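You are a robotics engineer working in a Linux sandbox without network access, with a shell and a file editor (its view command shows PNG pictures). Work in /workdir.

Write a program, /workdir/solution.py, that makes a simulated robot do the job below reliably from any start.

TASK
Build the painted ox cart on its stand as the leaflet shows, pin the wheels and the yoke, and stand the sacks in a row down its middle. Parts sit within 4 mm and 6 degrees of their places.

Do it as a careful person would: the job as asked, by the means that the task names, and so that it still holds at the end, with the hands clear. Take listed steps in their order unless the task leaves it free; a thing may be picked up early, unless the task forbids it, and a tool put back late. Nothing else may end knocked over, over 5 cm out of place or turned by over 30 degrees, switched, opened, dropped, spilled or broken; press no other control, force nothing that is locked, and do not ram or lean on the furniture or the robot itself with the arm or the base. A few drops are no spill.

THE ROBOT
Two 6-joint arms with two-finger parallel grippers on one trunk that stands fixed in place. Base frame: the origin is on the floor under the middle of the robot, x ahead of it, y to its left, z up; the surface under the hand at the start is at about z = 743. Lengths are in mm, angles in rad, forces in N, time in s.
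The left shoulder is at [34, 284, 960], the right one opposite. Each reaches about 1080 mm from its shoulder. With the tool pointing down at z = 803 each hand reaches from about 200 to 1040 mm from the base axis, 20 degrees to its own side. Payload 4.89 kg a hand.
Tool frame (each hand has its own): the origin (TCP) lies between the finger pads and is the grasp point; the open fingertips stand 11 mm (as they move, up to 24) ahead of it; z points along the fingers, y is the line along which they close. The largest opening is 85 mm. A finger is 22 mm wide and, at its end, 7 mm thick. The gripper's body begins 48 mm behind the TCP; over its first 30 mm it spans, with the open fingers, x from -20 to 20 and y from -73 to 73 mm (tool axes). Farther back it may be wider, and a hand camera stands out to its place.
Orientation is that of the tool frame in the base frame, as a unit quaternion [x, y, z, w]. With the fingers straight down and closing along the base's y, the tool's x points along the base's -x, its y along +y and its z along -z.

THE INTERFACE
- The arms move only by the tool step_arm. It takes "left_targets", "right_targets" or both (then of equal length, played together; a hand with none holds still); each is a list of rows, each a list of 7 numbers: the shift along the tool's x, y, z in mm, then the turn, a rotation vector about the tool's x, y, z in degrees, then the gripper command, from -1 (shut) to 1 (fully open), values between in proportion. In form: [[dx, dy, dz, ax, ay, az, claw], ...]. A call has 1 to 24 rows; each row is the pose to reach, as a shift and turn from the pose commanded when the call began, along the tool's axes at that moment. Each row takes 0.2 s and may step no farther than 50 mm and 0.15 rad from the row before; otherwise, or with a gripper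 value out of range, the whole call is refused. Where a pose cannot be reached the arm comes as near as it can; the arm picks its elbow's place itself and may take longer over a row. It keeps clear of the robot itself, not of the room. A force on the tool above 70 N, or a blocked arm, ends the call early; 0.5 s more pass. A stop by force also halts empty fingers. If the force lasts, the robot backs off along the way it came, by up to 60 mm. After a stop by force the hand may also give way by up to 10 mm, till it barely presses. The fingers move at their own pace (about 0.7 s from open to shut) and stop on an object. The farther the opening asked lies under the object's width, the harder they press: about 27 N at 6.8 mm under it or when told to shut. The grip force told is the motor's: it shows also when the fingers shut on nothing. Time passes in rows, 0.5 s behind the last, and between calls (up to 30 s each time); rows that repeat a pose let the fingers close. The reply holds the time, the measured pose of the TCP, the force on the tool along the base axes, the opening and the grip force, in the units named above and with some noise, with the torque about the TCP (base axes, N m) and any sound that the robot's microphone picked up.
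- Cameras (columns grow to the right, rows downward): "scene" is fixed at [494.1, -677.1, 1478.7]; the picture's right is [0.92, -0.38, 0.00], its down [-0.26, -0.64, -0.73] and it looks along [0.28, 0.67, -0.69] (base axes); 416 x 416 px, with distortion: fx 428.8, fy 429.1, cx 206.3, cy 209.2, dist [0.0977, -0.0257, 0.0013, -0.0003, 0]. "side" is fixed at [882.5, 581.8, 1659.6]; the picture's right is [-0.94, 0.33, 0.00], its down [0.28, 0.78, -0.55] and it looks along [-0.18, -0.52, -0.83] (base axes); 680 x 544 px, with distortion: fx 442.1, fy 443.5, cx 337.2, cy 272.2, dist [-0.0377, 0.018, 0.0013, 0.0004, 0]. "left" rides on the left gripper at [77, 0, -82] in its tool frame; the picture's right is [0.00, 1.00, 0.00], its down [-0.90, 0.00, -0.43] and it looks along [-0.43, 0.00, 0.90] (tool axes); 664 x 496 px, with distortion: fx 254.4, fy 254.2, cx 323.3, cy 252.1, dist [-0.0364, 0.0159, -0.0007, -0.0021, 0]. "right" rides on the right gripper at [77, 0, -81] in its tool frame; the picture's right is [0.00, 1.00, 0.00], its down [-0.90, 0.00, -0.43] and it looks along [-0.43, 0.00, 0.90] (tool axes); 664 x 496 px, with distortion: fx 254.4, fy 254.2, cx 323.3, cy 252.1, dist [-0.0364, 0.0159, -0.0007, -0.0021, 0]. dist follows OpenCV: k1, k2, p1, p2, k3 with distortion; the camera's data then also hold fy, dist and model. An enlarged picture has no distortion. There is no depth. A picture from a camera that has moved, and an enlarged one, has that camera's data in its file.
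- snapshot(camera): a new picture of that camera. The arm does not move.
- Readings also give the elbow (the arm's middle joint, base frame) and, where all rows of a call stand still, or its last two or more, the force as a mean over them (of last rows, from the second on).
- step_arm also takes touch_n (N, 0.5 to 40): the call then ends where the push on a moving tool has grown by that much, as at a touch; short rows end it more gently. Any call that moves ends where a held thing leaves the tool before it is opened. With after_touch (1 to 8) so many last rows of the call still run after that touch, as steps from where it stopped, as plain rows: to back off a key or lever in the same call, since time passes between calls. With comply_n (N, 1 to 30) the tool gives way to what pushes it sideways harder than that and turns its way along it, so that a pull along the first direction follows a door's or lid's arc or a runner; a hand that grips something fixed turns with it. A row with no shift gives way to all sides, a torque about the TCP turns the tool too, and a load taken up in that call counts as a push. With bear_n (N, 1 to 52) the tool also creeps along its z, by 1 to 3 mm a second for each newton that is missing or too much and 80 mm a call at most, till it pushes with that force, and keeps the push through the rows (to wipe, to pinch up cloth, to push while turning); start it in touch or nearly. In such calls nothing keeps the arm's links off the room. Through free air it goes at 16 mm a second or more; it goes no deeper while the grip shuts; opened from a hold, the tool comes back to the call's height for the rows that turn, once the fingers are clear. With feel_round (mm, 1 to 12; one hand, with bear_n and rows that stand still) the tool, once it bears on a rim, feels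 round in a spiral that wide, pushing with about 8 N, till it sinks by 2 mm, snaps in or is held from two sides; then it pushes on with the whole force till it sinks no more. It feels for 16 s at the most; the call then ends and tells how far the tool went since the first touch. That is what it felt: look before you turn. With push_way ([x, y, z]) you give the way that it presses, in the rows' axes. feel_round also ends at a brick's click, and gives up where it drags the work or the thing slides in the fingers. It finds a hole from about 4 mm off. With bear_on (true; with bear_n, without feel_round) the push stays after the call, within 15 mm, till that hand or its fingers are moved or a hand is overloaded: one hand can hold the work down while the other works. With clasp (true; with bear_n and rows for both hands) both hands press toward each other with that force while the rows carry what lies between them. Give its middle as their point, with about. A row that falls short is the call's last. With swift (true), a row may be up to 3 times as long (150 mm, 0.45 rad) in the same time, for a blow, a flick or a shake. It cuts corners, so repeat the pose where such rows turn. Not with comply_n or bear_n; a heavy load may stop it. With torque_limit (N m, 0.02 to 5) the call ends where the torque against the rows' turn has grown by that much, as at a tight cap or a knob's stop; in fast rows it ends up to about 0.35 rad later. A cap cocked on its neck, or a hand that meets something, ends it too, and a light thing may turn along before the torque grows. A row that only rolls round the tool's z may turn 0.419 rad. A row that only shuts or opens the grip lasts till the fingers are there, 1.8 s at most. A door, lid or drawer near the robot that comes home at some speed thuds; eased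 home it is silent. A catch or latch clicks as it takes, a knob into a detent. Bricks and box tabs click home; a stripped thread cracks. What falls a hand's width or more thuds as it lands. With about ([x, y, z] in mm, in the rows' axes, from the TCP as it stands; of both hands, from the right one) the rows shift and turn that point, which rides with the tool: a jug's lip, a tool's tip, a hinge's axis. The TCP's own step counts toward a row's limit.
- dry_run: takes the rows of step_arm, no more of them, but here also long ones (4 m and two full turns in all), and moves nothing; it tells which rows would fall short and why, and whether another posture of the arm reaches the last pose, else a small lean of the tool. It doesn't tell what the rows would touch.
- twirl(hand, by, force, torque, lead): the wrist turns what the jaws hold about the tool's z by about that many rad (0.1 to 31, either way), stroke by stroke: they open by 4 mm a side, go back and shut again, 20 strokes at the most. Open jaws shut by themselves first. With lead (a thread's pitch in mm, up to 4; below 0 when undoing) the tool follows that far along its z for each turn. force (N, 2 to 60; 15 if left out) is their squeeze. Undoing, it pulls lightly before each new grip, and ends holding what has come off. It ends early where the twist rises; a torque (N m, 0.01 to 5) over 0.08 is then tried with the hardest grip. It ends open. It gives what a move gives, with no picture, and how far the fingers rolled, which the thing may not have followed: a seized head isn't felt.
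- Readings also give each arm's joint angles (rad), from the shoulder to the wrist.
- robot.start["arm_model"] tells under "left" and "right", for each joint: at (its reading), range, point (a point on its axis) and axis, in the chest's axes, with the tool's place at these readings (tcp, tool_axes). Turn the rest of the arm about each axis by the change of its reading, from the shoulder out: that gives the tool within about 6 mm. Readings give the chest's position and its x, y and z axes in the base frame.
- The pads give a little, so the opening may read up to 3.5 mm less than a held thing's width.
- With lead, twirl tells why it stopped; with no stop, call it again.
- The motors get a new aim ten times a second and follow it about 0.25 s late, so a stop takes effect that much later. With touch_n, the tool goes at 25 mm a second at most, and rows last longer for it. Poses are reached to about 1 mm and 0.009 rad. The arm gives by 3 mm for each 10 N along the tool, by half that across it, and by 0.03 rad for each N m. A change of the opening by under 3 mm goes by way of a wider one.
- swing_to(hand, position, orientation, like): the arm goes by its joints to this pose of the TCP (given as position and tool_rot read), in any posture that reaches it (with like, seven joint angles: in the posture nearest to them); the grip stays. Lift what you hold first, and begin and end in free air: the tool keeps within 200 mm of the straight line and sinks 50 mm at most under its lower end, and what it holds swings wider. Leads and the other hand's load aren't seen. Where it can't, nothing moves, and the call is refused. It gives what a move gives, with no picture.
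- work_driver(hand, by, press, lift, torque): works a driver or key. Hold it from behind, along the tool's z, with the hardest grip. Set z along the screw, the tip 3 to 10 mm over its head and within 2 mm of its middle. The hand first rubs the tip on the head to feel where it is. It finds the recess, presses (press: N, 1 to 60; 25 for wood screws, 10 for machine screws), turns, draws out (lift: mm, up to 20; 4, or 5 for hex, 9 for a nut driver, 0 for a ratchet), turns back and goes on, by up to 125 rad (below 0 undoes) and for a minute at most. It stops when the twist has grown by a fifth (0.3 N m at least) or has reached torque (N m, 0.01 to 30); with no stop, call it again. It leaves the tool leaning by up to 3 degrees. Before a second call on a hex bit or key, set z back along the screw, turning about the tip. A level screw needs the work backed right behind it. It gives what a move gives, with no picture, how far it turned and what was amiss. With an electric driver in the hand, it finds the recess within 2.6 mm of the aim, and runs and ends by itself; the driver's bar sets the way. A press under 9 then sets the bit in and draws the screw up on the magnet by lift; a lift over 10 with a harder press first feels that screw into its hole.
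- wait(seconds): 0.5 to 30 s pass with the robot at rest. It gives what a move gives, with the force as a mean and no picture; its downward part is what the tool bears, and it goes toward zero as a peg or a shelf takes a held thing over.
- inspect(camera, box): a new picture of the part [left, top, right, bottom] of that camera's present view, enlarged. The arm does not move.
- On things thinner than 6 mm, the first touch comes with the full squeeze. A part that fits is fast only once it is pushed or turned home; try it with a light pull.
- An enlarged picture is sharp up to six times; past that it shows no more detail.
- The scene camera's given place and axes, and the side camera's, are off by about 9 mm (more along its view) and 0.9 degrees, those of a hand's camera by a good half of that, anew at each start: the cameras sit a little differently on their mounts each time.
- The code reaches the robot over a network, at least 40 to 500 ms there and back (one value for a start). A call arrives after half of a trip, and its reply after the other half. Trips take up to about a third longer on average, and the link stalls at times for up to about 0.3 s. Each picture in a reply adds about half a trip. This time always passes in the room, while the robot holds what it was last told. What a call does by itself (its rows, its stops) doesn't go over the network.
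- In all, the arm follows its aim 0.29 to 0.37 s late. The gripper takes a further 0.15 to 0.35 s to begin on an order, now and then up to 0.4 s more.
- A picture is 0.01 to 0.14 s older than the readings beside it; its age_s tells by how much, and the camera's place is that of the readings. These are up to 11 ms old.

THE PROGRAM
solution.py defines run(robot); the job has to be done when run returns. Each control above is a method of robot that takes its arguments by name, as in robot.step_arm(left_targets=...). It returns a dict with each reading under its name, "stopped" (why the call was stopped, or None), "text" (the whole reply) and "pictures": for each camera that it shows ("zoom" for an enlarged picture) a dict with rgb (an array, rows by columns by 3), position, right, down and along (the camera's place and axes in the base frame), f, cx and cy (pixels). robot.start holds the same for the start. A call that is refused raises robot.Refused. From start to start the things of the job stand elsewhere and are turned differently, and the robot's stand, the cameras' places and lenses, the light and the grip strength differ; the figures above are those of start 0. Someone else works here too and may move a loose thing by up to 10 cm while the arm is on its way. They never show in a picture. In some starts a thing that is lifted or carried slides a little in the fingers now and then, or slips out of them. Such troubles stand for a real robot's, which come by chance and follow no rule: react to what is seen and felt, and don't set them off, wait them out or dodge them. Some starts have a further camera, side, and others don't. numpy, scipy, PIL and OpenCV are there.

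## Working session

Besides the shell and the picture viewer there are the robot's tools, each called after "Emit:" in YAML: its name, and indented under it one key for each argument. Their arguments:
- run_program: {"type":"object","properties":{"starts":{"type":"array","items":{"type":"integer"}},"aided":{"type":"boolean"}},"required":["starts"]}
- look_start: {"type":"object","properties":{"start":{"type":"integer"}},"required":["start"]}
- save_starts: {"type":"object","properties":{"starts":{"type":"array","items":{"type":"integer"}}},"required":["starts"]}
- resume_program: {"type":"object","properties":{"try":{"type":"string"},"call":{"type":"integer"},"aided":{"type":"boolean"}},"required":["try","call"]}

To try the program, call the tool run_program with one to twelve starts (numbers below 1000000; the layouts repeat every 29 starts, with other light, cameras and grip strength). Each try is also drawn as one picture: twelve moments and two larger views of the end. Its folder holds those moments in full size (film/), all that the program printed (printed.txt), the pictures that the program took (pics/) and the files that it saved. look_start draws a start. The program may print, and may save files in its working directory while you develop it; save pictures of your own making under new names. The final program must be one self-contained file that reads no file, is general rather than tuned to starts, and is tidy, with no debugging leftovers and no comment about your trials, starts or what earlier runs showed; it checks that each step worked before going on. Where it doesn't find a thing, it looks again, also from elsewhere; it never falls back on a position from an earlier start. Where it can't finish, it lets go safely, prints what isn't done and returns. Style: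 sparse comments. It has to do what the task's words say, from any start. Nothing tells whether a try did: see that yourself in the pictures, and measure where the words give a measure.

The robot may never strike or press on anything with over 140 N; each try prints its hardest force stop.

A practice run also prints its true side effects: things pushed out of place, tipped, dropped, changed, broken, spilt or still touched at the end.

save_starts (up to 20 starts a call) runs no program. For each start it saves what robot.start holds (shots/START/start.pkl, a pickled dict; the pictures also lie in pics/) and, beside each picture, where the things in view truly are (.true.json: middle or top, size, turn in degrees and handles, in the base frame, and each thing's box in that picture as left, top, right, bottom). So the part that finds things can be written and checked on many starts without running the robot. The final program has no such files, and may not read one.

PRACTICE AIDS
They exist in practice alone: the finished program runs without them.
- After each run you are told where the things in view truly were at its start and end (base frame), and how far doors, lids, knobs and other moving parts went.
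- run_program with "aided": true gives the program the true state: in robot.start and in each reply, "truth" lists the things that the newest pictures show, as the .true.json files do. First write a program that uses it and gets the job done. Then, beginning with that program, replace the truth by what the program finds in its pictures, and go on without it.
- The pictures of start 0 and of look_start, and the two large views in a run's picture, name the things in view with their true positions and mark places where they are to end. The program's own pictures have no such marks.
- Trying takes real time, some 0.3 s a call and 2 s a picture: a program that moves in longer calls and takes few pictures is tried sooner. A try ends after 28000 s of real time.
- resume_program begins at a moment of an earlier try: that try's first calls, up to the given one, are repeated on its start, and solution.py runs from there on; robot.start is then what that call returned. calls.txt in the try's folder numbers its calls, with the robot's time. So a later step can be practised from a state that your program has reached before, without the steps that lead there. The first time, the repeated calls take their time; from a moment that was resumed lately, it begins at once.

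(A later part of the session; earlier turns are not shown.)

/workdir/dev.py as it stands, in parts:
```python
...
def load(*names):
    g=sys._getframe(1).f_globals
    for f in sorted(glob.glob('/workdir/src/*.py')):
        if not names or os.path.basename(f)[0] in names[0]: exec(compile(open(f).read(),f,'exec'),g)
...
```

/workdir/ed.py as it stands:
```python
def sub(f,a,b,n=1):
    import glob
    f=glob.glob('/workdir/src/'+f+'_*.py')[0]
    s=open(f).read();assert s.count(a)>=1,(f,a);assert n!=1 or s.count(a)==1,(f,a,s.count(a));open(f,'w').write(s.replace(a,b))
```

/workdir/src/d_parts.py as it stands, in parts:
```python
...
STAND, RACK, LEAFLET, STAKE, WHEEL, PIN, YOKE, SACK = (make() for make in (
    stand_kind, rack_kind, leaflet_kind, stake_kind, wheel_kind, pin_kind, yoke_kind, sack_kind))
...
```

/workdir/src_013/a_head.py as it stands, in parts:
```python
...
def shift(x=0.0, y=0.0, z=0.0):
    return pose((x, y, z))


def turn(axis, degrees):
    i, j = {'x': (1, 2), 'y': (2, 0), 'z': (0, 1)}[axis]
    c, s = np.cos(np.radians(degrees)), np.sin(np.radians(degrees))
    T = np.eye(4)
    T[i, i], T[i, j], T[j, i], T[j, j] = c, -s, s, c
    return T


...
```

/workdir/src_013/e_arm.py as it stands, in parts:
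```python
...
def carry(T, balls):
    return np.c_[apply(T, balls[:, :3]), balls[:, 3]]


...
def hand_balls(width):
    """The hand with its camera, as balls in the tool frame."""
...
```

```bash
cd /workdir && cat src/j_*.py; cat build.sh devlog.py ed.py summ.py
```

```text
# ---------------------------------------------------------------- the job

class Builder(Hands):

    def __init__(self, robot):
        super().__init__(robot)
        self.steps, self.sweeps, self.drawn = [], 1, np.zeros(3)

    def loose(self, kind):
        return [t for t in self.things if t.kind is kind and not self.seat_of(t)]

    def open_seats(self, seats):
        taken = [self.seat_of(t) for t in self.things]
        return [seat for seat in seats if seat not in taken]

    def views_round(self, centre, reach):
        if reach < 60:
            return self.views_of(fill([block(-25, 25, -25, 25, -10, 25, pose(centre))], 25), 2, 20)
        return self.views_of(fill([block(-reach, reach, -reach, reach, 0, 0, shift(*centre[:2], TABLE + 40))], reach / 2), 3, ranges=(300, 380))

    def next_sweep(self):
        self.sweeps += 1
        return self.sweep(self.sweeps)

    def refind_holder(self, holder):
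        """Finds the stand or a rack anew, with what it bears."""
        group = [holder, *self.riders(holder)]
        middle = apply(holder.at, holder.kind.mesh.middle)
        for wide in (False, True):
            views = self.next_sweep() if wide else self.views_round(middle, 180)
            start = holder.local
            self.fit(views, group, [holder.play((8, 8, 0.01, 0.01, 0.01, 3))], COARSE[1:])
            if self.fit(views, group, [holder.play(SLIDING)], (4, 2, 1.5))[0] > 0.55:
                return
            holder.local = start
            members = [(t.kind, t.local) for t in group]
            everything, self.things = self.things, [t for t in self.things if t not in group]
            found = self.find_large(views, members, holder.centre - (150, 150, 20), holder.centre + (150, 150, 20))
            self.things = everything
            if found:
                holder.local = found[0].local
                if self.fit(views, group, [holder.play(SLIDING)], (4, 2, 1.5))[0] > 0.55:
                    return
                holder.local = start
        raise self.doubt(holder, f'the {holder.kind.name} is not found')

    def lodge(self, part):
        """Enters a part that was found, as on the cart if it is on its way into a seat."""
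        self.things.append(part)
        for seat in self.seats:
            if seat.kind is part.kind:
                x, y, z = apply(inv(seat.at), part.at[:3, 3])
                if np.hypot(x, y) < 4 and -3 < z < seat.kind.travel and part.kind.apart(part.at, seat.at)[1] < 12:
                    part.hand_to(self.stand)

    def look_for(self, kind, centre, near=False):
        """Looks for a part round a point, and then all over the table."""
        for reach in (40,) if near else (40, 170, 0, 0):
            if reach:
                views = self.views_round(centre, reach)
                low = np.maximum(centre - (reach, reach, 4 * reach), WORK_LOW - (60, 0, 0))
                found = self.search(kind, views, low, centre + (reach, reach, 40))
            else:
                found = self.search(kind, self.next_sweep(), WORK_LOW - (60, 0, 0), WORK_HIGH + (100, 0, 150))
            if found and reach != 40:
                found = [self.look_for(kind, found[0].centre, True)]
            if any(found):
                return found[0]
        return None

    def examine(self, part):
        """Makes sure where a part is."""
        if part.parent is not None:
            self.refind_holder(part.parent)
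            views, start = self.views_of(bounds(part), 2, 22, [part]), part.local
            support, = self.fit(views, [part], [part.play(ANY_WAY)], (6, *FINE))
            note('examine', part.kind.name, support, untwist(inv(start) @ part.local))  #dev
            if support > SEEN + 0.1:
                return
            part.local = start
        self.things.remove(part)
        found = self.look_for(part.kind, part.centre)
        note('looked for', part.kind.name, found and (found.centre, found.at[:3, 2], found.centre - part.centre))  #dev
        if found:
            self.lodge(found)

    def clear_doubts(self):
        for arm in self.arms:
            if arm.held and arm.width < 2:
                part, arm.held = arm.held, None
                part.hand_to(None)
                self.doubts.append(part)
                arm.grip(40)
            if arm.bumped:
                arm.bumped = False
                self.doubts += [t for t in self.things if t.kind in (STAND, RACK)]
            if arm.held and self.doubts:
                self.park(arm)
        while self.doubts:
            thing = self.doubts.pop()
            if thing.kind in (STAND, RACK):
                self.refind_holder(thing)
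            elif thing in self.things:
                self.examine(thing)

    def slide_stand(self, way):
        """Draws the stand along the table by its tongue."""
        stand, room = self.stand, self.room()
        ends = [Thing(STAND, moved(stand.at, d)) for d in (0 * way, way)]
        options = []
        for arm, grasp in itertools.product(self.arms, STAND.grasps):
            here = best_stance(arm, room, grasp.T, grasp.span, ends[0])
            there = best_stance(arm, self.room(without=[stand, *self.riders(stand)]), grasp.T, grasp.span, ends[1])
            options.append((grasp.cost + here.cost + there.cost, arm, grasp, here))
        cost, arm, grasp, stance = min(options, key=by_cost)
        if not np.isfinite(cost):
            raise Mishap('the stand cannot be taken hold of')
        self.seize(stand, arm, grasp, stance)
        start = arm.at
        try:
            arm.line(moved(start, way), 2, touch_n=25)
            note('slid', untwist(inv(start) @ arm.at), arm.force, arm.torque)  #dev
        finally:
            gone = (arm.at - start)[:3, 3] * (1, 1, 0)
            stand.local, self.drawn = moved(stand.local, gone), self.drawn + gone
            self.doubts.append(stand)
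            self.release(arm, grasp.span + 2 * stance.gap)

    def way_nearer(self, parts, seats, cost):
        """The least shift of the stand that makes the first seat easy to reach, or None."""
        stand, home = self.stand, self.stand.local
        others = [b for t in self.things if stand not in (t, t.parent) for b in t.blocks()]
        plate = fill(stand.blocks()[2:3], 7)
        tight = min(depth_in(others, plate).min() - 0.5, 5)
        best = (cost - 1.5, None)
        for far, side in itertools.product((15, 25, 35, 44, 60, 80), (0, 25, -25)):
            way = -far * turn('z', side)[:3, 0]
            if all(depth_in(others, plate + k * way).min() > tight for k in (0.25, 0.5, 0.75, 1)):
                stand.local = moved(home, way)
                planner = Planner(self)
                cost = min(planner.move(part, seats[0]).cost for part in parts)
                best = min(best, (cost + far / 25 + 3 * (far > 45), way), key=by_cost)
        stand.local = home
        return best[1]

    def put_by(self, arm):
        """Sets the held part down: into a rack if it has a slot there, else on the table."""
        part = arm.held
        slots = [Thing(kind, T, rack) for rack, side in zip((t for t in self.things if t.kind is RACK), (1, -1))
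                 for kind, T in rack_load(side) if kind is part.kind]
        slots = [slot for slot in slots if all(np.linalg.norm(t.centre - slot.centre) > 15 for t in self.things if t.parent is not arm)]
        room, hold = self.room(), inv(part.local)
        for seats in (slots, list(Planner(self).spots(part))):
            options = [(best_stance(arm, room, hold, arm.grasp.span, seat).cost, seat) for seat in seats]
            cost, seat = min(options, key=by_cost, default=(np.inf, None))
            if np.isfinite(cost):
                return self.put(arm, seat)
        raise Mishap(f'there is no place to set the {part.kind.name} down')

    def advance(self, seat, fails):
        """Does the next thing toward filling a seat."""
        kind = seat.kind
        holder = next((arm for arm in self.arms if arm.held), None)
        if holder:
            return self.put(holder, seat) if holder.held.kind is kind and holder.grasp.mounts and fails % 3 != 2 else self.put_by(holder)
        parts = self.loose(kind)
        if not parts:
            found = self.look_for(kind, self.stand.centre)
            if found is None:
                raise Mishap(f'no {kind.name} is found')
            return self.lodge(found)
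        seats = [seat] + [other for other in self.open_seats(self.seats) if other.kind is kind and other is not seat]
        planner = Planner(self)
        part, plan = planner.share_out(parts, seats)
        if kind in (GATE, SIDE) and plan.cost > 5 and not self.drawn.any():
            way = self.way_nearer(parts, seats, plan.cost)
            note('draw nearer', plan.cost, way)  #dev
            if way is not None:
                return self.slide_stand(way)
        if plan.cost > 13:
            cost, other, spot, first = planner.detour(parts, seat)
            if cost < 2 * plan.cost:
                part, seat, plan = other, spot, first
        if plan.arm is None:
            raise Mishap(f'no way is found to bring a {kind.name} to its place')
        note('==', kind.name, plan.arm.name, plan.cost, part.centre, '->', seat.centre, 'z', (part.at @ plan.take.spin @ plan.grasp.T)[:3, 2], (seat.at @ plan.put.spin @ plan.grasp.T)[:3, 2], plan.take.gap, plan.put.gap, plan.put.drop)  #dev
        self.pick(part, plan)
        self.put(plan.arm, seat)

    def fill(self, seat):
        fails = 0
        for _ in range(14):
            self.variety = min(1.5 * fails, 4)
            try:
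                self.clear_doubts()
                if not self.open_seats([seat]):
                    return True
                self.advance(seat, fails)
            except Mishap as mishap:
                print(f'Trying again: {mishap}.')
                note('mishap')  #dev
                fails += 1
        return False

    def review(self):
        """Looks the cart over from all sides, and doubts what doesn't seem to sit right."""
        P = np.concatenate([bounds(t) for t in self.riders(self.stand)])
        views = self.views_of(P, 4, 10, self.riders(self.stand), (280, 350))
        self.fit(views, [self.stand], [self.stand.play(SLIDING)], (4, 2, 1))
        for part in self.riders(self.stand):
            start = part.local
            support, = self.fit(views, [part], [part.play((1.5, 1.5, 1.5, 2, 2, 2))], (3, 1.5, 1))
            note('review', part.kind.name, support, untwist(inv(start) @ part.local))  #dev
            if support < SEEN or not self.seat_of(part):
                self.doubts.append(part)
            part.local = start

    def build(self):
        self.survey()
        if self.unseen:
            raise Mishap('the stand, the racks or the leaflet are not found')
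        note('survey', [(t.kind.name, t.centre) for t in self.things if t.parent is None])  #dev
        for name, kind, places in leaflet_steps():
            seats = sorted((Thing(kind, T, self.stand) for T in places), key=lambda seat: -seat.centre[0])
            self.steps += [(name, seat) for seat in seats]
        self.seats = [seat for _, seat in self.steps]
        self.doubts = self.loose(PIN)
        for _ in range(3):
            for seat in self.seats:
                if not self.fill(seat):
                    return
                if np.linalg.norm(self.drawn) > 46 and seat.kind is SIDE:
                    self.slide_stand(-self.drawn)
            self.review()
            self.clear_doubts()
            if not self.open_seats(self.seats):
                return

    def let_go(self, arm):
        """Lowers the held part onto a free place by feel, however it lies in the hand."""
        for spot, yaw in itertools.product(list(Planner(self).spots(arm.held))[::8], (0, 90, -90)):
            stops = arm.route(self.room(arm), tool_down((*spot.centre[:2], TABLE + 200), yaw))
            if stops:
                arm.follow(stops)
                arm.line(moved(arm.at, -175 * UP), 5, touch_n=4)
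                self.release(arm, arm.width + 25)
                arm.held.hand_to(None)
                arm.held = None
                return

    def finish(self):
        for arm, means in itertools.product(self.arms, (self.put_by, self.let_go)):
            try:
                if arm.held and arm.width > 2:
                    means(arm)
            except Mishap as mishap:
                print(f'Trying again: {mishap}.')
        for arm in self.arms + self.arms[:1]:
            self.park(arm)


def run(robot):
    builder = Builder(robot)
    try:
        builder.build()
    except (Mishap, robot.Refused) as trouble:
        print(f'Stopped: {trouble}.')
    builder.finish()
    undone = [name for name, seat in builder.steps if builder.open_seats([seat])]
    if undone or not builder.steps:
        print('Not done:', ', '.join(undone) or 'the whole cart')
    else:
        print('The cart is built, pinned and loaded.')
#!/bin/bash
# build.sh dev [extra.py] | final
cd /workdir
if [ "$1" = final ]; then cat src/*.py | grep -v '#dev$' > solution.py; else cat src/*.py $2 devlog.py > solution.py; fi
python3 -m py_compile solution.py && wc -l solution.py
import pickle as _pk
_LOG=[None]
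def _fmt(x):
    if isinstance(x,(float,np.floating)): return f'{x:.2f}'.rstrip('0').rstrip('.') if abs(x)<30 else f'{x:.0f}'
    if isinstance(x,(list,tuple,np.ndarray)): return '['+' '.join(map(_fmt,x))+']'
    return str(x)
def note(*a):
    L=_LOG[0];line=f'{L.n} {L.t:.0f}s '+' '.join(map(_fmt,a))
    if L.notes: L.notes.write(line+'\n');L.notes.flush()
    else: print(line)
class _Log:
    def __init__(s,robot):
        s.r=robot;s.Refused=robot.Refused;s.start=robot.start;s.f=open('replies.pkl','wb');s.notes=open('notes.txt','w');s.put('start',{},robot.start);s.n=0;s.t=0
    def put(s,name,kw,r):
        r=dict(r);r['pictures']={k:{a:(cv2.imencode('.png',b)[1] if a=='rgb' else b) for a,b in p.items()} for k,p in (r.get('pictures') or {}).items()}
        _pk.dump((name,kw,r),s.f);s.f.flush()
    def __getattr__(s,name):
        def call(**kw):
            r=getattr(s.r,name)(**kw);s.n+=1;s.t=r.get('time',s.t);s.put(name,kw,r)
            if r.get('stopped') and 'as much as was asked' not in r['stopped']: note('STOP',r['stopped'])
            return r
        return call
_run=run
def run(robot):
    _LOG[0]=_Log(robot)
    _run(_LOG[0])
def sub(f,a,b,n=1):
    import glob
    f=glob.glob('/workdir/src/'+f+'_*.py')[0]
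    s=open(f).read();assert s.count(a)>=1,(f,a);assert n!=1 or s.count(a)==1,(f,a,s.count(a));open(f,'w').write(s.replace(a,b))
"""summ.py RUNPREFIX : short summary of each try"""
import sys,glob,re
for d in sorted(glob.glob(f'runs/{sys.argv[1]}*')):
    L=open(d+'/notes.txt').read().splitlines();P=[l for l in open(d+'/printed.txt').read().splitlines()];k=0
    print('##',d,L[-1].split()[:2],P[-1][:90] if P else '')
    cur='';hold=None
    for l in L:
        w=l.split()
        if w[2]=='==': cur=' '.join(w[3:6]);continue
        if w[2]=='mishap': print('  ',w[0],w[1],cur,'|',P[k][14:130] if k<len(P) else '?');k+=1
        elif w[2]=='insert' and w[3]!='0': print('  ',w[0],cur,'| insert',w[3],l[l.index('short'):l.index('then')])
        elif w[2]=='gauge':
            h=[float(x) for x in re.search(r'in hand \[(.*?)\]',l)[1].split()];s=re.search(r'\[(.*?)\]',l)[1]
            if hold!=cur and (max(map(abs,h[:3]))>2.6 or max(map(abs,h[3:]))>3 or float(s.split()[0])<.5 or w[3]=='1'): print('  ',w[0],cur,'| gauge',w[3],s,h);hold=cur
        elif w[2] in('looked','examine') and int(w[0])>45 or w[2] in('draw','slid','touch'): print('  ',l[:170])
        elif w[2]=='review':
            s=float(w[4]);v=[float(x) for x in re.search(r'\[(.*?)\]',l)[1].split()]
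            if s<.5 or max(map(abs,v[:3]))>2 or max(map(abs,v[3:5]))>3: print('  ',l[:150])
```

```bash
cd /workdir && cat dev.py mock.py rp.py calls.py; cat /tmp/gchk.py; ls /tmp/*.py; ls runs; du -sh runs; df -h /workdir /tmp
```

```text
import pickle,glob,json,sys,os,time
import numpy as np
np.set_printoptions(precision=2,suppress=True,linewidth=200)
def load(*names):
    g=sys._getframe(1).f_globals
    for f in sorted(glob.glob('/workdir/src/*.py')):
        if not names or os.path.basename(f)[0] in names[0]: exec(compile(open(f).read(),f,'exec'),g)
class Cam:
    def __init__(s): s.error=np.eye(4); s.offset=np.eye(4); s.white=np.float32([1.04,1.02,.94])
def loadviews(D,g,cams=None):
    from PIL import Image
    cams=cams or {h:Cam() for h in('left','right')};V={}
    for d in pickle.load(open(D+'/log.pkl','rb')):
        d['rgb']=np.array(Image.open(D+'/'+d['name']+'.png')); V[d['name']]=g['View'](d,cams[d['cam']]); V[d['name']].read=d['read']
    return V,cams
def draw(g,view,things,name=None,solids=()):
    import cv2
    im=np.clip(view.rgb[...,::-1],0,255).astype(np.uint8).copy()
    for mesh,T in things:
        P,uv,n,c=g['outline'](view,mesh,T,[t for t in things if t[0] is not mesh or t[1] is not T]+list(solids),4.0)
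        for p in uv: im[int(round(p[1])),int(round(p[0]))]=(255,255,0); cv2.circle(im,(int(p[0]*16),int(p[1]*16)),10,(255,255,0),-1,cv2.LINE_AA,4)
    if name: cv2.putText(im,name,(4,16),0,.55,(0,255,0),2)
    return np.pad(im,((0,max(0,496-im.shape[0])),(0,max(0,664-im.shape[1])),(0,0)))[:496,:664]
def sheet(I,cols=3,out='/tmp/a.png',scale=1):
    import cv2
    I=[np.pad(im,((0,max(0,496-im.shape[0])),(0,max(0,664-im.shape[1])),(0,0)))[:496,:664] for im in I]
    while len(I)%cols: I.append(I[0]*0)
    im=np.vstack([np.hstack(I[i:i+cols]) for i in range(0,len(I),cols)])
    cv2.imwrite(out,im if scale==1 else cv2.resize(im,None,fx=scale,fy=scale,interpolation=cv2.INTER_AREA))
def shapefit(g,views,build,p0,free,reaches,cams=(),intr=False,say=True):
    """build(p)->list of (mesh,T); free: names"""
    p=dict(p0); from scipy.optimize import least_squares
    for reach in reaches:
        th=build(p);obs=[]
        for v in views:
            for k,(m,T) in enumerate(th):
                P,uv,n,c=g['outline'](v,m,T,th[:k]+th[k+1:],5.0)
                if not len(P): continue
                a,b=m.edges[:,0],m.edges[:,1];d=b-a
                t=np.clip(((P[:,None]-a)*d).sum(2)/np.maximum((d*d).sum(1),1e-9),0,1)
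                i=np.linalg.norm(a+t[...,None]*d-P[:,None],axis=2).argmin(1);t=t[np.arange(len(P)),i]
                sc=v.f/np.median(np.linalg.norm(g['apply'](T,P)-v.pose[:3,3],axis=1));r=float(np.clip(reach*sc,1.3,60))
                o,w=g['find_edges'](v,uv,n,c,r);obs.append((v,k,i,t[:,None],n,(uv*n).sum(1)+o,np.sqrt(w),r))
        E0=[c.error.copy() for c in cams];n0=len(free)
        def res(x,raw=False):
            q=dict(p);q.update({f:p[f]+x[j] for j,f in enumerate(free)});th=build(q)
            for j,c in enumerate(cams): c.error=E0[j]@g['twist'](x[n0+6*j:n0+6*j+6])
            out=[]
            for v,k,i,t,n,goal,w,r in obs:
                m,T=th[k];P=m.edges[i,0]*(1-t)+m.edges[i,1]*t
                e=(v.project(g['apply'](T,P))*n).sum(1)-goal
                out.append(e[w>.4] if raw else e*w/r)
            return out if raw else np.concatenate(out+[x*.05])
        s=least_squares(res,np.zeros(n0+6*len(cams)),loss='cauchy',f_scale=.3,diff_step=None,max_nfev=12)
        e=res(s.x,True);p.update({f:p[f]+s.x[j] for j,f in enumerate(free)})
    if say:
        print('median |res| px',np.median(np.abs(np.concatenate(e))).round(2),[float(np.median(np.abs(k)).round(2)) for k in e if len(k)][:40])
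        print({f:round(float(p[f]),2) for f in free},[g['untwist'](c.error) for c in cams])
    return p
def replies(D):
    import cv2
    out=[];f=open(D+'/replies.pkl','rb')
    while True:
        try: n,kw,r=pickle.load(f)
        except EOFError: return out
        for p in r['pictures'].values(): p['rgb']=cv2.imdecode(p['rgb'],1)
        out.append((n,kw,r))
class Replay:
    class Refused(Exception): pass
    class End(BaseException): pass
    def __init__(s,D,stop=10**9): s.log=replies(D);s.start=s.log[0][2];s.n=0;s.stop=stop
    def __getattr__(s,name):
        def call(**kw):
            s.n+=1
            if s.n>=min(len(s.log),s.stop): raise Replay.End('end of log')
            if s.log[s.n][0]!=name: raise Replay.End(f'call {s.n}: {name} but log has {s.log[s.n][0]}')
            return s.log[s.n][2]
        return call
def survey_views(D,g):
    L=replies(D)
    class R: start=L[0][2]
    A={h:g['Arm'](R,h) for h in('left','right')};V=[]
    for n,kw,r in L[1:]:
        if n=='step_arm':
            for a in A.values(): a.read(r)
        else:
            v=g['View'](list(r['pictures'].values())[0],A[kw['camera']].camera);v.blockers=[s for a in A.values() for s in a.solids()];V.append(v)
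    return A,V
def truth_things(g,s):
    from alltruth import truth
    G=type('G',(),{k:staticmethod(v) if callable(v) else v for k,v in g.items() if not k.startswith('__')});tr=truth(s);N=lambda n:[t for t in tr if t['name']==n]
    t=N('cart stand')[0];st=G.Thing(G.STAND,G.pose(t['centre'])@G.turn('z',t['yaw']+90)@G.shift(55,0,60));out=[st]
    for side in(1,-1):
        ga=max(N('cart gate'),key=lambda t:side*t['centre'][1])
        rack=G.Thing(G.RACK,G.pose((*ga['centre'][:2],775))@G.turn('z',ga['yaw']+90)@G.shift(-52))
        out+=[rack]+[G.Thing(k,T,rack) for k,T in G.rack_load(side)]
    out.append(G.Thing(G.LEAFLET,G.shift(990,0,743)))
    for t in N('ox yoke'): out.append(G.Thing(G.YOKE,G.pose((*t['centre'][:2],743))@G.turn('z',t['yaw'])))
    for t in N('little coffee sack')[:1]: out.append(G.Thing(G.SACK,G.pose((*t['centre'][:2],743))))
    for t in N('brass pin'): out.append(G.Thing(G.PIN,G.pose(np.add(t['centre'],(0,0,-.5*(t['tilt']<5))))@G.turn('z',t['yaw']-90)@G.turn('y',t['tilt']*(1 if t['tilt']>45 else -1))@G.shift(z=4.5)))
    return out
"""kinematic mock: no pictures, perfect perception; exercises planning and control flow"""
from dev import *; load()
g=globals();VERB=os.environ.get('V')
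def note(*a):
    if VERB or a[0] in('draw nearer',): print('   ',*[np.round(x,1) if isinstance(x,(float,np.ndarray)) else x for x in a])
class Robot:
    class Refused(Exception): pass
    def __init__(s,n):
        s.start=pickle.load(open(f'shots/{n}/start.pkl','rb'));s.r={k:v for k,v in s.start.items() if k!='pictures'};s.t=0;s.calls=0;s.pics=0
    def step_arm(s,**kw):
        h='left' if 'left_targets' in kw else 'right';rows=kw[h+'_targets'];T0=pose(s.r[h+'_position'],Rotation.from_quat(s.r[h+'_tool_rot']).as_matrix());prev=T0
        assert 1<=len(rows)<=24
        for r in rows:
            T=T0@twist(r[:6]);d,a=apart(prev,T);prev=T
            if d>50 or a>8.59: raise s.Refused(f'row {d} {a}')
            s.t+=max(.2,d/25 if 'touch_n' in kw else 0)
            arm=B.arms[h=='right']
            if arm.joints(T,.06) is None: print('   unreachable row',h,T[:3,3],T[:3,2])
        s.t+=1;s.calls+=1;s.r[h+'_position']=T[:3,3];s.r[h+'_tool_rot']=Rotation.from_matrix(T[:3,:3]).as_quat();w=(rows[-1][6]+1)*42.5
        s.r[h+'_width']=w if w>0 else s.w
        return dict(s.r)
    def wait(s,seconds): return dict(s.r)
class V:
    def __init__(s,arm): s.pose=arm.at@NOMINAL_MOUNT
def look(self,arm,P=None,margin=0): self.robot.pics+=1;self.robot.t+=.5;return V(arm)
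def survey(self):
    self.sweep();self.things=truth_things(g,N);self.stand=self.things[0];self.unseen=[]
    if N in LF: [t for t in self.things if t.kind is LEAFLET][0].local=shift(*LF[N][:2],743)@turn('z',LF[N][2])
    for _ in range(2):
        sp=list(Planner(self).spots(Thing(SACK)));self.things.append(sp[-1])
LF={0:(994,48,2),1:(1007,8,2),2:(1011,-108,1),3:(968,56,5),5:(953,-43,3),7:(1015,76,1),11:(998,112,5),12:(1004,-81,-1),20:(1014,-44,-2),21:(1016,-3,-1),18:(1015,0,0),26:(1015,0,0)}
Cell.look=look;Cell.survey=survey;Cell.fit=lambda self,views,things,*a:[.8]*len(things)
_ex=Builder.examine
def examine(self,part):
    self.search=lambda kind,*a:[Thing(kind,kind.squared(part.at))];_ex(self,part)
Builder.examine=examine
_sz=Hands.seize
def seize(self,part,arm,grasp,st): self.robot.w=grasp.width;self.robot.n=getattr(self.robot,'n',0)+1;_sz(self,part,arm,grasp,st)
Hands.seize=seize
_in=Builder.__init__
def init(self,r): global B;B=self;_in(self,r)
Builder.__init__=init
if __name__=='__main__':
  for N in map(int,sys.argv[1:]):
    R=Robot(N);t0=time.time();print(N,end=' ');run(R);print(f'   robot {R.t:.0f}s calls {R.calls} pics {R.pics} picks {R.n} cpu {time.time()-t0:.0f}s',flush=True)
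"""rp.py RUN calls... : replay a run with its own solution.py; pickle the last fit made at each given call number -> /tmp/fits.pkl, draw -> /tmp/a.png"""
from dev import *; import cv2,copy
def replay(D,want,src=None,stop=None):
    code=open(src or D+'/solution.py').read();code=code[:code.index('import pickle as _pk')];g={'__name__':'sol'};exec(compile(code,'sol','exec'),g)
    R=Replay(D,stop or max(want)+1);out={};g['note']=lambda *a:None;g['print']=lambda *a:None;f0=g['Cell'].fit
    def fit(self,views,things,unknowns,reaches=g['FINE']):
        before=[t.at for t in things];r=f0(self,views,things,unknowns,reaches)
        if R.n in want:
            out[R.n]=dict(views=[dict(rgb=v.rgb,f=v.f,centre=v.centre,size=v.size,pose=v.pose,white=v.camera.white,blockers=[(m.__dict__,T) for m,T in v.blockers],arm=[a.name for a in self.arms if a.camera is v.camera][0]) for v in views],
              things=[(t.kind.name,t.at) for t in things],before=before,others=[(t.kind.name,t.at) for t in self.things if t not in things],support=r,arms={a.name:a.at for a in self.arms})
        return r
    g['Cell'].fit=fit
    try: g['run'](R)
    except Replay.End as e: print(e,R.n)
    return out
def restore(g,rec):
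    K={k.name:k for k in g.values() if isinstance(k,g['Kind'])};V=[]
    for d in rec['views']:
        v=g['View'].__new__(g['View']);v.rgb,v.f,v.centre,v.size,v.given=d['rgb'],d['f'],d['centre'],d['size'],d['pose'];v.camera=g['Camera']();v.camera.white=d['white'];v.maps={};v.blockers=[];v.arm=d['arm']
        for m,T in d['blockers']:
            M=g['Mesh']();M.__dict__.update(m);v.blockers.append((M,T))
        V.append(v)
    return V,[g['Thing'](K[n],T) for n,T in rec['things']],[g['Thing'](K[n],T) for n,T in rec['others']]
def show(g,V,things,others,name=''):
    return [draw(g,v,[(t.kind.mesh,t.at) for t in things],f'{name} {v.arm}',[(t.kind.mesh,t.at) for t in others]) for v in V]
if __name__=='__main__':
    D=sys.argv[1];want=list(map(int,sys.argv[2:]));out=replay(D,want);pickle.dump(out,open('/tmp/fits.pkl','wb'));load();I=[]
    for n in out: I+=show(globals(),*restore(globals(),out[n]),str(n));print(n,np.round(out[n]['support'],2))
    sheet(I,2 if len(I) in(2,4) else 3,scale=1 if len(I)<5 else .8)
"""calls.py RUN a b : readings of calls a..b"""
from dev import *;load()
L=replies(sys.argv[1])
class R: start=L[0][2]
A={h:Arm(R,h) for h in HANDS}
for i in range(int(sys.argv[2]),min(int(sys.argv[3])+1,len(L))):
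    n,kw,r=L[i]
    if 'left_position' not in r: print(i,n,kw);continue
    h='left' if 'left_targets' in kw else 'right';a=A[h];a.read(r)
    j=np.array(r[h+'_joint angles']);q=a.q
    print(i,round(r['time']),n,h,len(kw.get(h+'_targets',[])),{k:v for k,v in kw.items() if 'targets' not in k},a.at[:3,3].round(1),'z',a.at[:3,2],'w',a.width,'F',a.force,(r['stopped'] or '')[:60])
    if os.environ.get('J'): print('      joints',j,'model',q)
from dev import *;load()
for k in (WHEEL,STAKE,GATE,SIDE,YOKE,SACK,PIN):
    out=[]
    for g in k.grasps:
        B=carry(g.T,hand_balls(round(g.span+4)))
        out.append(round(float((depth_in(k.blocks,B[:,:3])-B[:,3]).min()),1))
    print(k.name,len(out),len(k.twins),[(i,o) for i,o in enumerate(out) if o<1.4][:30])
for g in WHEEL.grasps:
    B=carry(g.T,hand_balls(round(g.span+4)));print(g.T[:3,3],g.T[:3,2],g.settled[:3,3],g.settled[:3,2],round((B[:,2]+B[:,3]).max(),1),round(apart(g.T,g.settled)[1]))
/tmp/c1.py
/tmp/c2.py
/tmp/c3.py
/tmp/g1.py
/tmp/g2.py
/tmp/g3.py
/tmp/gchk.py
/tmp/k.py
/tmp/k2.py
/tmp/k3.py
/tmp/lay.py
/tmp/p1.py
/tmp/p2.py
/tmp/p3.py
/tmp/p4.py
/tmp/p5.py
/tmp/p6.py
/tmp/p7.py
/tmp/s1.py
/tmp/s2.py
/tmp/s3.py
/tmp/s4.py
/tmp/scene.py
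/tmp/sv.py
/tmp/t_run.py
/tmp/v1.py
/tmp/v10.py
/tmp/v2.py
/tmp/v3.py
/tmp/v4.py
/tmp/v5.py
/tmp/v6.py
/tmp/v7.py
/tmp/v8.py
/tmp/v9.py
/tmp/w1.py
003_start0
004_start0
005_start0
006_start0
007_start1
008_start0
009_start0
010_start0
010_start1
010_start11
010_start12
010_start2
010_start20
010_start21
010_start3
010_start5
010_start7
011_start0
012_start0
013_start1
013_start12
013_start5
013_start8
169M	runs
Filesystem      Size  Used Avail Use% Mounted on
/dev/vda        252G  1.9G   80G   3% /
/dev/vda        252G  1.9G   80G   3% /
```

```bash
cd /workdir && ./py - <<'E'
from ed import sub
sub('d',"shift(y=span / 2) @ T, 0, 9.6","shift(y=-span / 2) @ T, 0, 9.6")
E
./py /tmp/gchk.py; ls runs/013_start1 runs/013_start8; cat alltruth.py; cat py; ls shots/0 shots/0/pics; cat shots/0/pics/000_scene.true.json | head -c 1500
```

```text
wheel 19 1 [(9, -2.3), (10, -2.3), (15, -3.7), (16, -3.7), (17, -5.0), (18, -5.0)]
stake 124 7 []
gate 69 3 []
side 89 1 [(29, 0.8), (30, 0.8), (31, 0.8), (32, 0.8), (65, 0.8), (66, 0.8), (67, 0.8), (68, 0.8), (69, 0.8), (70, 0.8), (71, 0.8), (72, 0.8), (81, 0.8), (82, 0.8), (83, 0.8), (84, 0.8), (85, 0.8), (86, 0.8), (87, 0.8), (88, 0.8)]
yoke 100 3 [(18, -8.5), (19, -8.5), (22, -8.5), (23, -8.5), (36, -8.5), (37, -8.5), (38, -8.5), (39, -8.5), (44, -8.5), (45, -8.5), (46, -8.5), (47, -8.5), (60, -3.7), (62, -8.5), (63, -8.5), (64, -8.5), (65, -8.5), (66, 0.8), (67, 0.8), (68, 0.8), (69, 0.8), (70, -8.5), (71, -8.5), (72, -8.5), (73, -8.5), (86, -18.3), (94, -9.3), (98, -25.5)]
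sack 19 1 []
pin 123 1 []
[ 0.03  0.   37.72] [ 0.34  0.   -0.94] [ 0.03  0.   37.72] [ 0.34  0.   -0.94] 316.6 0
[-0.03  0.   37.72] [-0.34  0.   -0.94] [-0.03  0.   37.72] [-0.34  0.   -0.94] 316.6 0
[-7.14  0.   37.39] [ 0.57  0.   -0.82] [-7.14  0.   37.39] [ 0.57  0.   -0.82] 286.2 0
[ 7.14  0.   37.39] [-0.57  0.   -0.82] [ 7.14  0.   37.39] [-0.57  0.   -0.82] 286.2 0
[-0.   0.  35.4] [ 0.  0. -1.] [-0.   0.  35.4] [ 0.  0. -1.] 329.4 0
[-14.35   0.    35.29] [ 0.77  0.   -0.64] [-14.35   0.    35.29] [ 0.77  0.   -0.64] 240.0 0
[14.35  0.   35.29] [-0.77  0.   -0.64] [14.35  0.   35.29] [-0.77  0.   -0.64] 240.0 0
[71.49 -0.    4.8 ] [-1.  0. -0.] [71.49 -0.    4.8 ] [-1.  0. -0.] 70.3 0
[71.49  0.    4.8 ] [-1. -0. -0.] [71.49  0.    4.8 ] [-1. -0. -0.] 70.3 0
[79.3  -0.    6.83] [-0.94  0.   -0.34] [77.49 -0.    4.8 ] [-1.  0. -0.] 136.3 20
[79.3   0.    6.83] [-0.94 -0.   -0.34] [77.49  0.    4.8 ] [-1. -0. -0.] 136.3 20
[69.55 -7.25  4.8 ] [-0.87  0.5  -0.  ] [69.55 -7.25  4.8 ] [-0.87  0.5  -0.  ] 70.3 0
[69.55  7.25  4.8 ] [-0.87 -0.5  -0.  ] [69.55  7.25  4.8 ] [-0.87 -0.5  -0.  ] 70.3 0
[69.55  7.25  4.8 ] [-0.87 -0.5   0.  ] [69.55  7.25  4.8 ] [-0.87 -0.5   0.  ] 70.3 0
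[69.55 -7.25  4.8 ] [-0.87  0.5  -0.  ] [69.55 -7.25  4.8 ] [-0.87  0.5  -0.  ] 70.3 0
[82.06 -0.    9.95] [-0.84  0.   -0.54] [79.49 -0.    4.8 ] [-1.  0. -0.] 190.1 33
[82.06  0.    9.95] [-0.84 -0.   -0.54] [79.49  0.    4.8 ] [-1. -0. -0.] 190.1 33
[83.73 -0.   12.07] [-0.71  0.   -0.71] [79.99 -0.    4.8 ] [-1.  0. -0.] 232.8 45
[83.73  0.   12.07] [-0.71 -0.   -0.71] [79.99  0.    4.8 ] [-1. -0. -0.] 232.8 45
runs/013_start1:
calls.txt
film.png
notes.txt
printed.txt
solution.py

runs/013_start8:
calls.txt
film.png
notes.txt
printed.txt
solution.py
import json,glob,sys,pickle
def truth(s):
    th={}
    for f in sorted(glob.glob(f'shots/{s}/pics/*.true.json')):
        for t in json.load(open(f))['things']:
            th[(t['name'],tuple(t['centre']))]=t
    return [th[k] for k in sorted(th)]
if __name__=='__main__':
  for s in map(int,sys.argv[1:]):
    st=pickle.load(open(f'shots/{s}/start.pkl','rb'))
    print('==',s,list(st['pictures']),st['left_position'],st['right_position'],st['chest position'],st['left_tool_rot'],st['right_tool_rot'])
    for t in truth(s): print('  ',t['name'],t['centre'],t['size'],t['yaw'],t['tilt'],t['foot_top_z'],{k:v for k,v in t.items() if k not in('name','centre','size','yaw','tilt','foot_top_z','box')})
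#!/bin/bash
PYTHONPATH=$PYTHONPATH:/workdir OMP_NUM_THREADS=1 OPENBLAS_NUM_THREADS=1 exec python3 "$@"
shots/0:
pics
start.pkl

shots/0/pics:
000_left.json
000_left.png
000_left.true.json
000_right.json
000_right.png
000_right.true.json
000_scene.json
000_scene.png
000_scene.true.json
000_side.json
000_side.png
000_side.true.json
{"time_s": 0.0, "things": [{"name": "cart stand", "centre": [795.0, 16.0, 803.0], "size": [218.0, 290.0, 120.0], "yaw": -98.0, "tilt": 0, "foot_top_z": [743.0, 863.0], "box": [152, 156, 288, 262]}, {"name": "painted wheel", "centre": [822.0, 320.0, 816.0], "size": [130.0, 130.0, 24.0], "yaw": -2.0, "tilt": 90, "foot_top_z": [750.0, 882.0], "box": [160, 108, 206, 146]}, {"name": "brass pin", "centre": [551.0, -50.0, 749.0], "size": [12.0, 12.0, 43.0], "yaw": 172.0, "tilt": 90, "foot_top_z": [743.0, 755.0], "box": [121, 259, 127, 276]}, {"name": "cart side", "centre": [815.0, 218.0, 791.0], "size": [129.0, 6.0, 60.0], "yaw": -3.0, "tilt": 0, "foot_top_z": [761.0, 821.0], "box": [170, 145, 216, 167]}, {"name": "cart gate", "centre": [720.0, 267.0, 794.0], "size": [85.0, 6.0, 66.0], "yaw": -93.0, "tilt": 0, "foot_top_z": [761.0, 827.0], "box": [148, 138, 159, 169]}, {"name": "painted wheel", "centre": [830.0, -349.0, 816.0], "size": [130.0, 130.0, 24.0], "yaw": 158.0, "tilt": 90, "foot_top_z": [750.0, 882.0], "box": [278, 289, 355, 330]}, {"name": "brass pin", "centre": [702.0, -261.0, 770.0], "size": [12.0, 12.0, 43.0], "yaw": -111.0, "tilt": 0, "foot_top_z": [749.0, 792.0], "box": [225, 307, 233, 316]}, {"name": "cart side", "centre": [866.0, -253.0, 791.0], "size": [129.0, 6.0, 60.0], "yaw": -21.0, "tilt": 0, "foot_top_z": [761.0, 821.0], "box": [269, 268, 338, 286]}, {"name": "cart gate", "centre": [758.0, -260.0, 794.0], "size": [85.0, 6.0, 66.0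], "yaw": -111.0, "tilt": 0, "
```

```bash
cd /workdir && ./py - <<'E'
from ed import sub
sub('d',"rim(9.6) @ turn('x', -slope)","rim(9.6) @ turn('x', slope)")
sub('d',"((20, 12, 15), (33, 10, 18), (45, 9.5, 23))","((28, 11, 17), (36, 10, 19.5), (45, 9.5, 23))")
E
cat > /tmp/gchk2.py <<'E'
from dev import *;load()
k=YOKE
for i,g in enumerate(k.grasps):
    B=carry(g.T,hand_balls(round(g.span+4)))
    P=k.mesh.tris.reshape(-1,3);P=np.concatenate([np.linspace(e[0],e[1],8) for e in k.mesh.edges])
    d=(distance.cdist(B[:,:3],P)-B[:,3:]).min()
    if d<1: print(i,round(d,1),g.T[:3,3],g.T[:3,2],g.T[:3,1],g.width)
E
./py /tmp/gchk2.py; ./py /tmp/gchk.py | head -3
```

```text
60 -1.4 [32.96  0.   34.11] [ 0.77  0.   -0.64] [0. 1. 0.] 18
62 -0.2 [-53.35 -16.66  18.  ] [ 0.77  0.64 -0.  ] [0. 0. 1.] 15
63 -0.2 [-32.65 -16.66  18.  ] [-0.77  0.64 -0.  ] [0. 0. 1.] 15
64 -7.7 [-32.65 -16.66  18.  ] [-0.77  0.64  0.  ] [-0. -0. -1.] 15
65 -0.2 [-53.35 -16.66  18.  ] [ 0.77  0.64 -0.  ] [-0. -0. -1.] 15
70 -7.7 [ 32.65 -16.66  18.  ] [ 0.77  0.64 -0.  ] [0. 0. 1.] 15
71 -0.2 [ 53.35 -16.66  18.  ] [-0.77  0.64 -0.  ] [0. 0. 1.] 15
72 -0.2 [ 53.35 -16.66  18.  ] [-0.77  0.64  0.  ] [-0. -0. -1.] 15
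73 -0.2 [ 32.65 -16.66  18.  ] [ 0.77  0.64 -0.  ] [-0. -0. -1.] 15
86 -17.1 [55.96  0.   28.11] [ 0.77  0.   -0.64] [0. 1. 0.] 18
94 -7.2 [32.26 -0.   -0.11] [0.77 0.   0.64] [ 0. -1.  0.] 18
98 -25.5 [55.96 -0.   -2.11] [0.77 0.   0.64] [ 0. -1.  0.] 18
wheel 19 1 []
stake 124 7 []
gate 69 3 []
```

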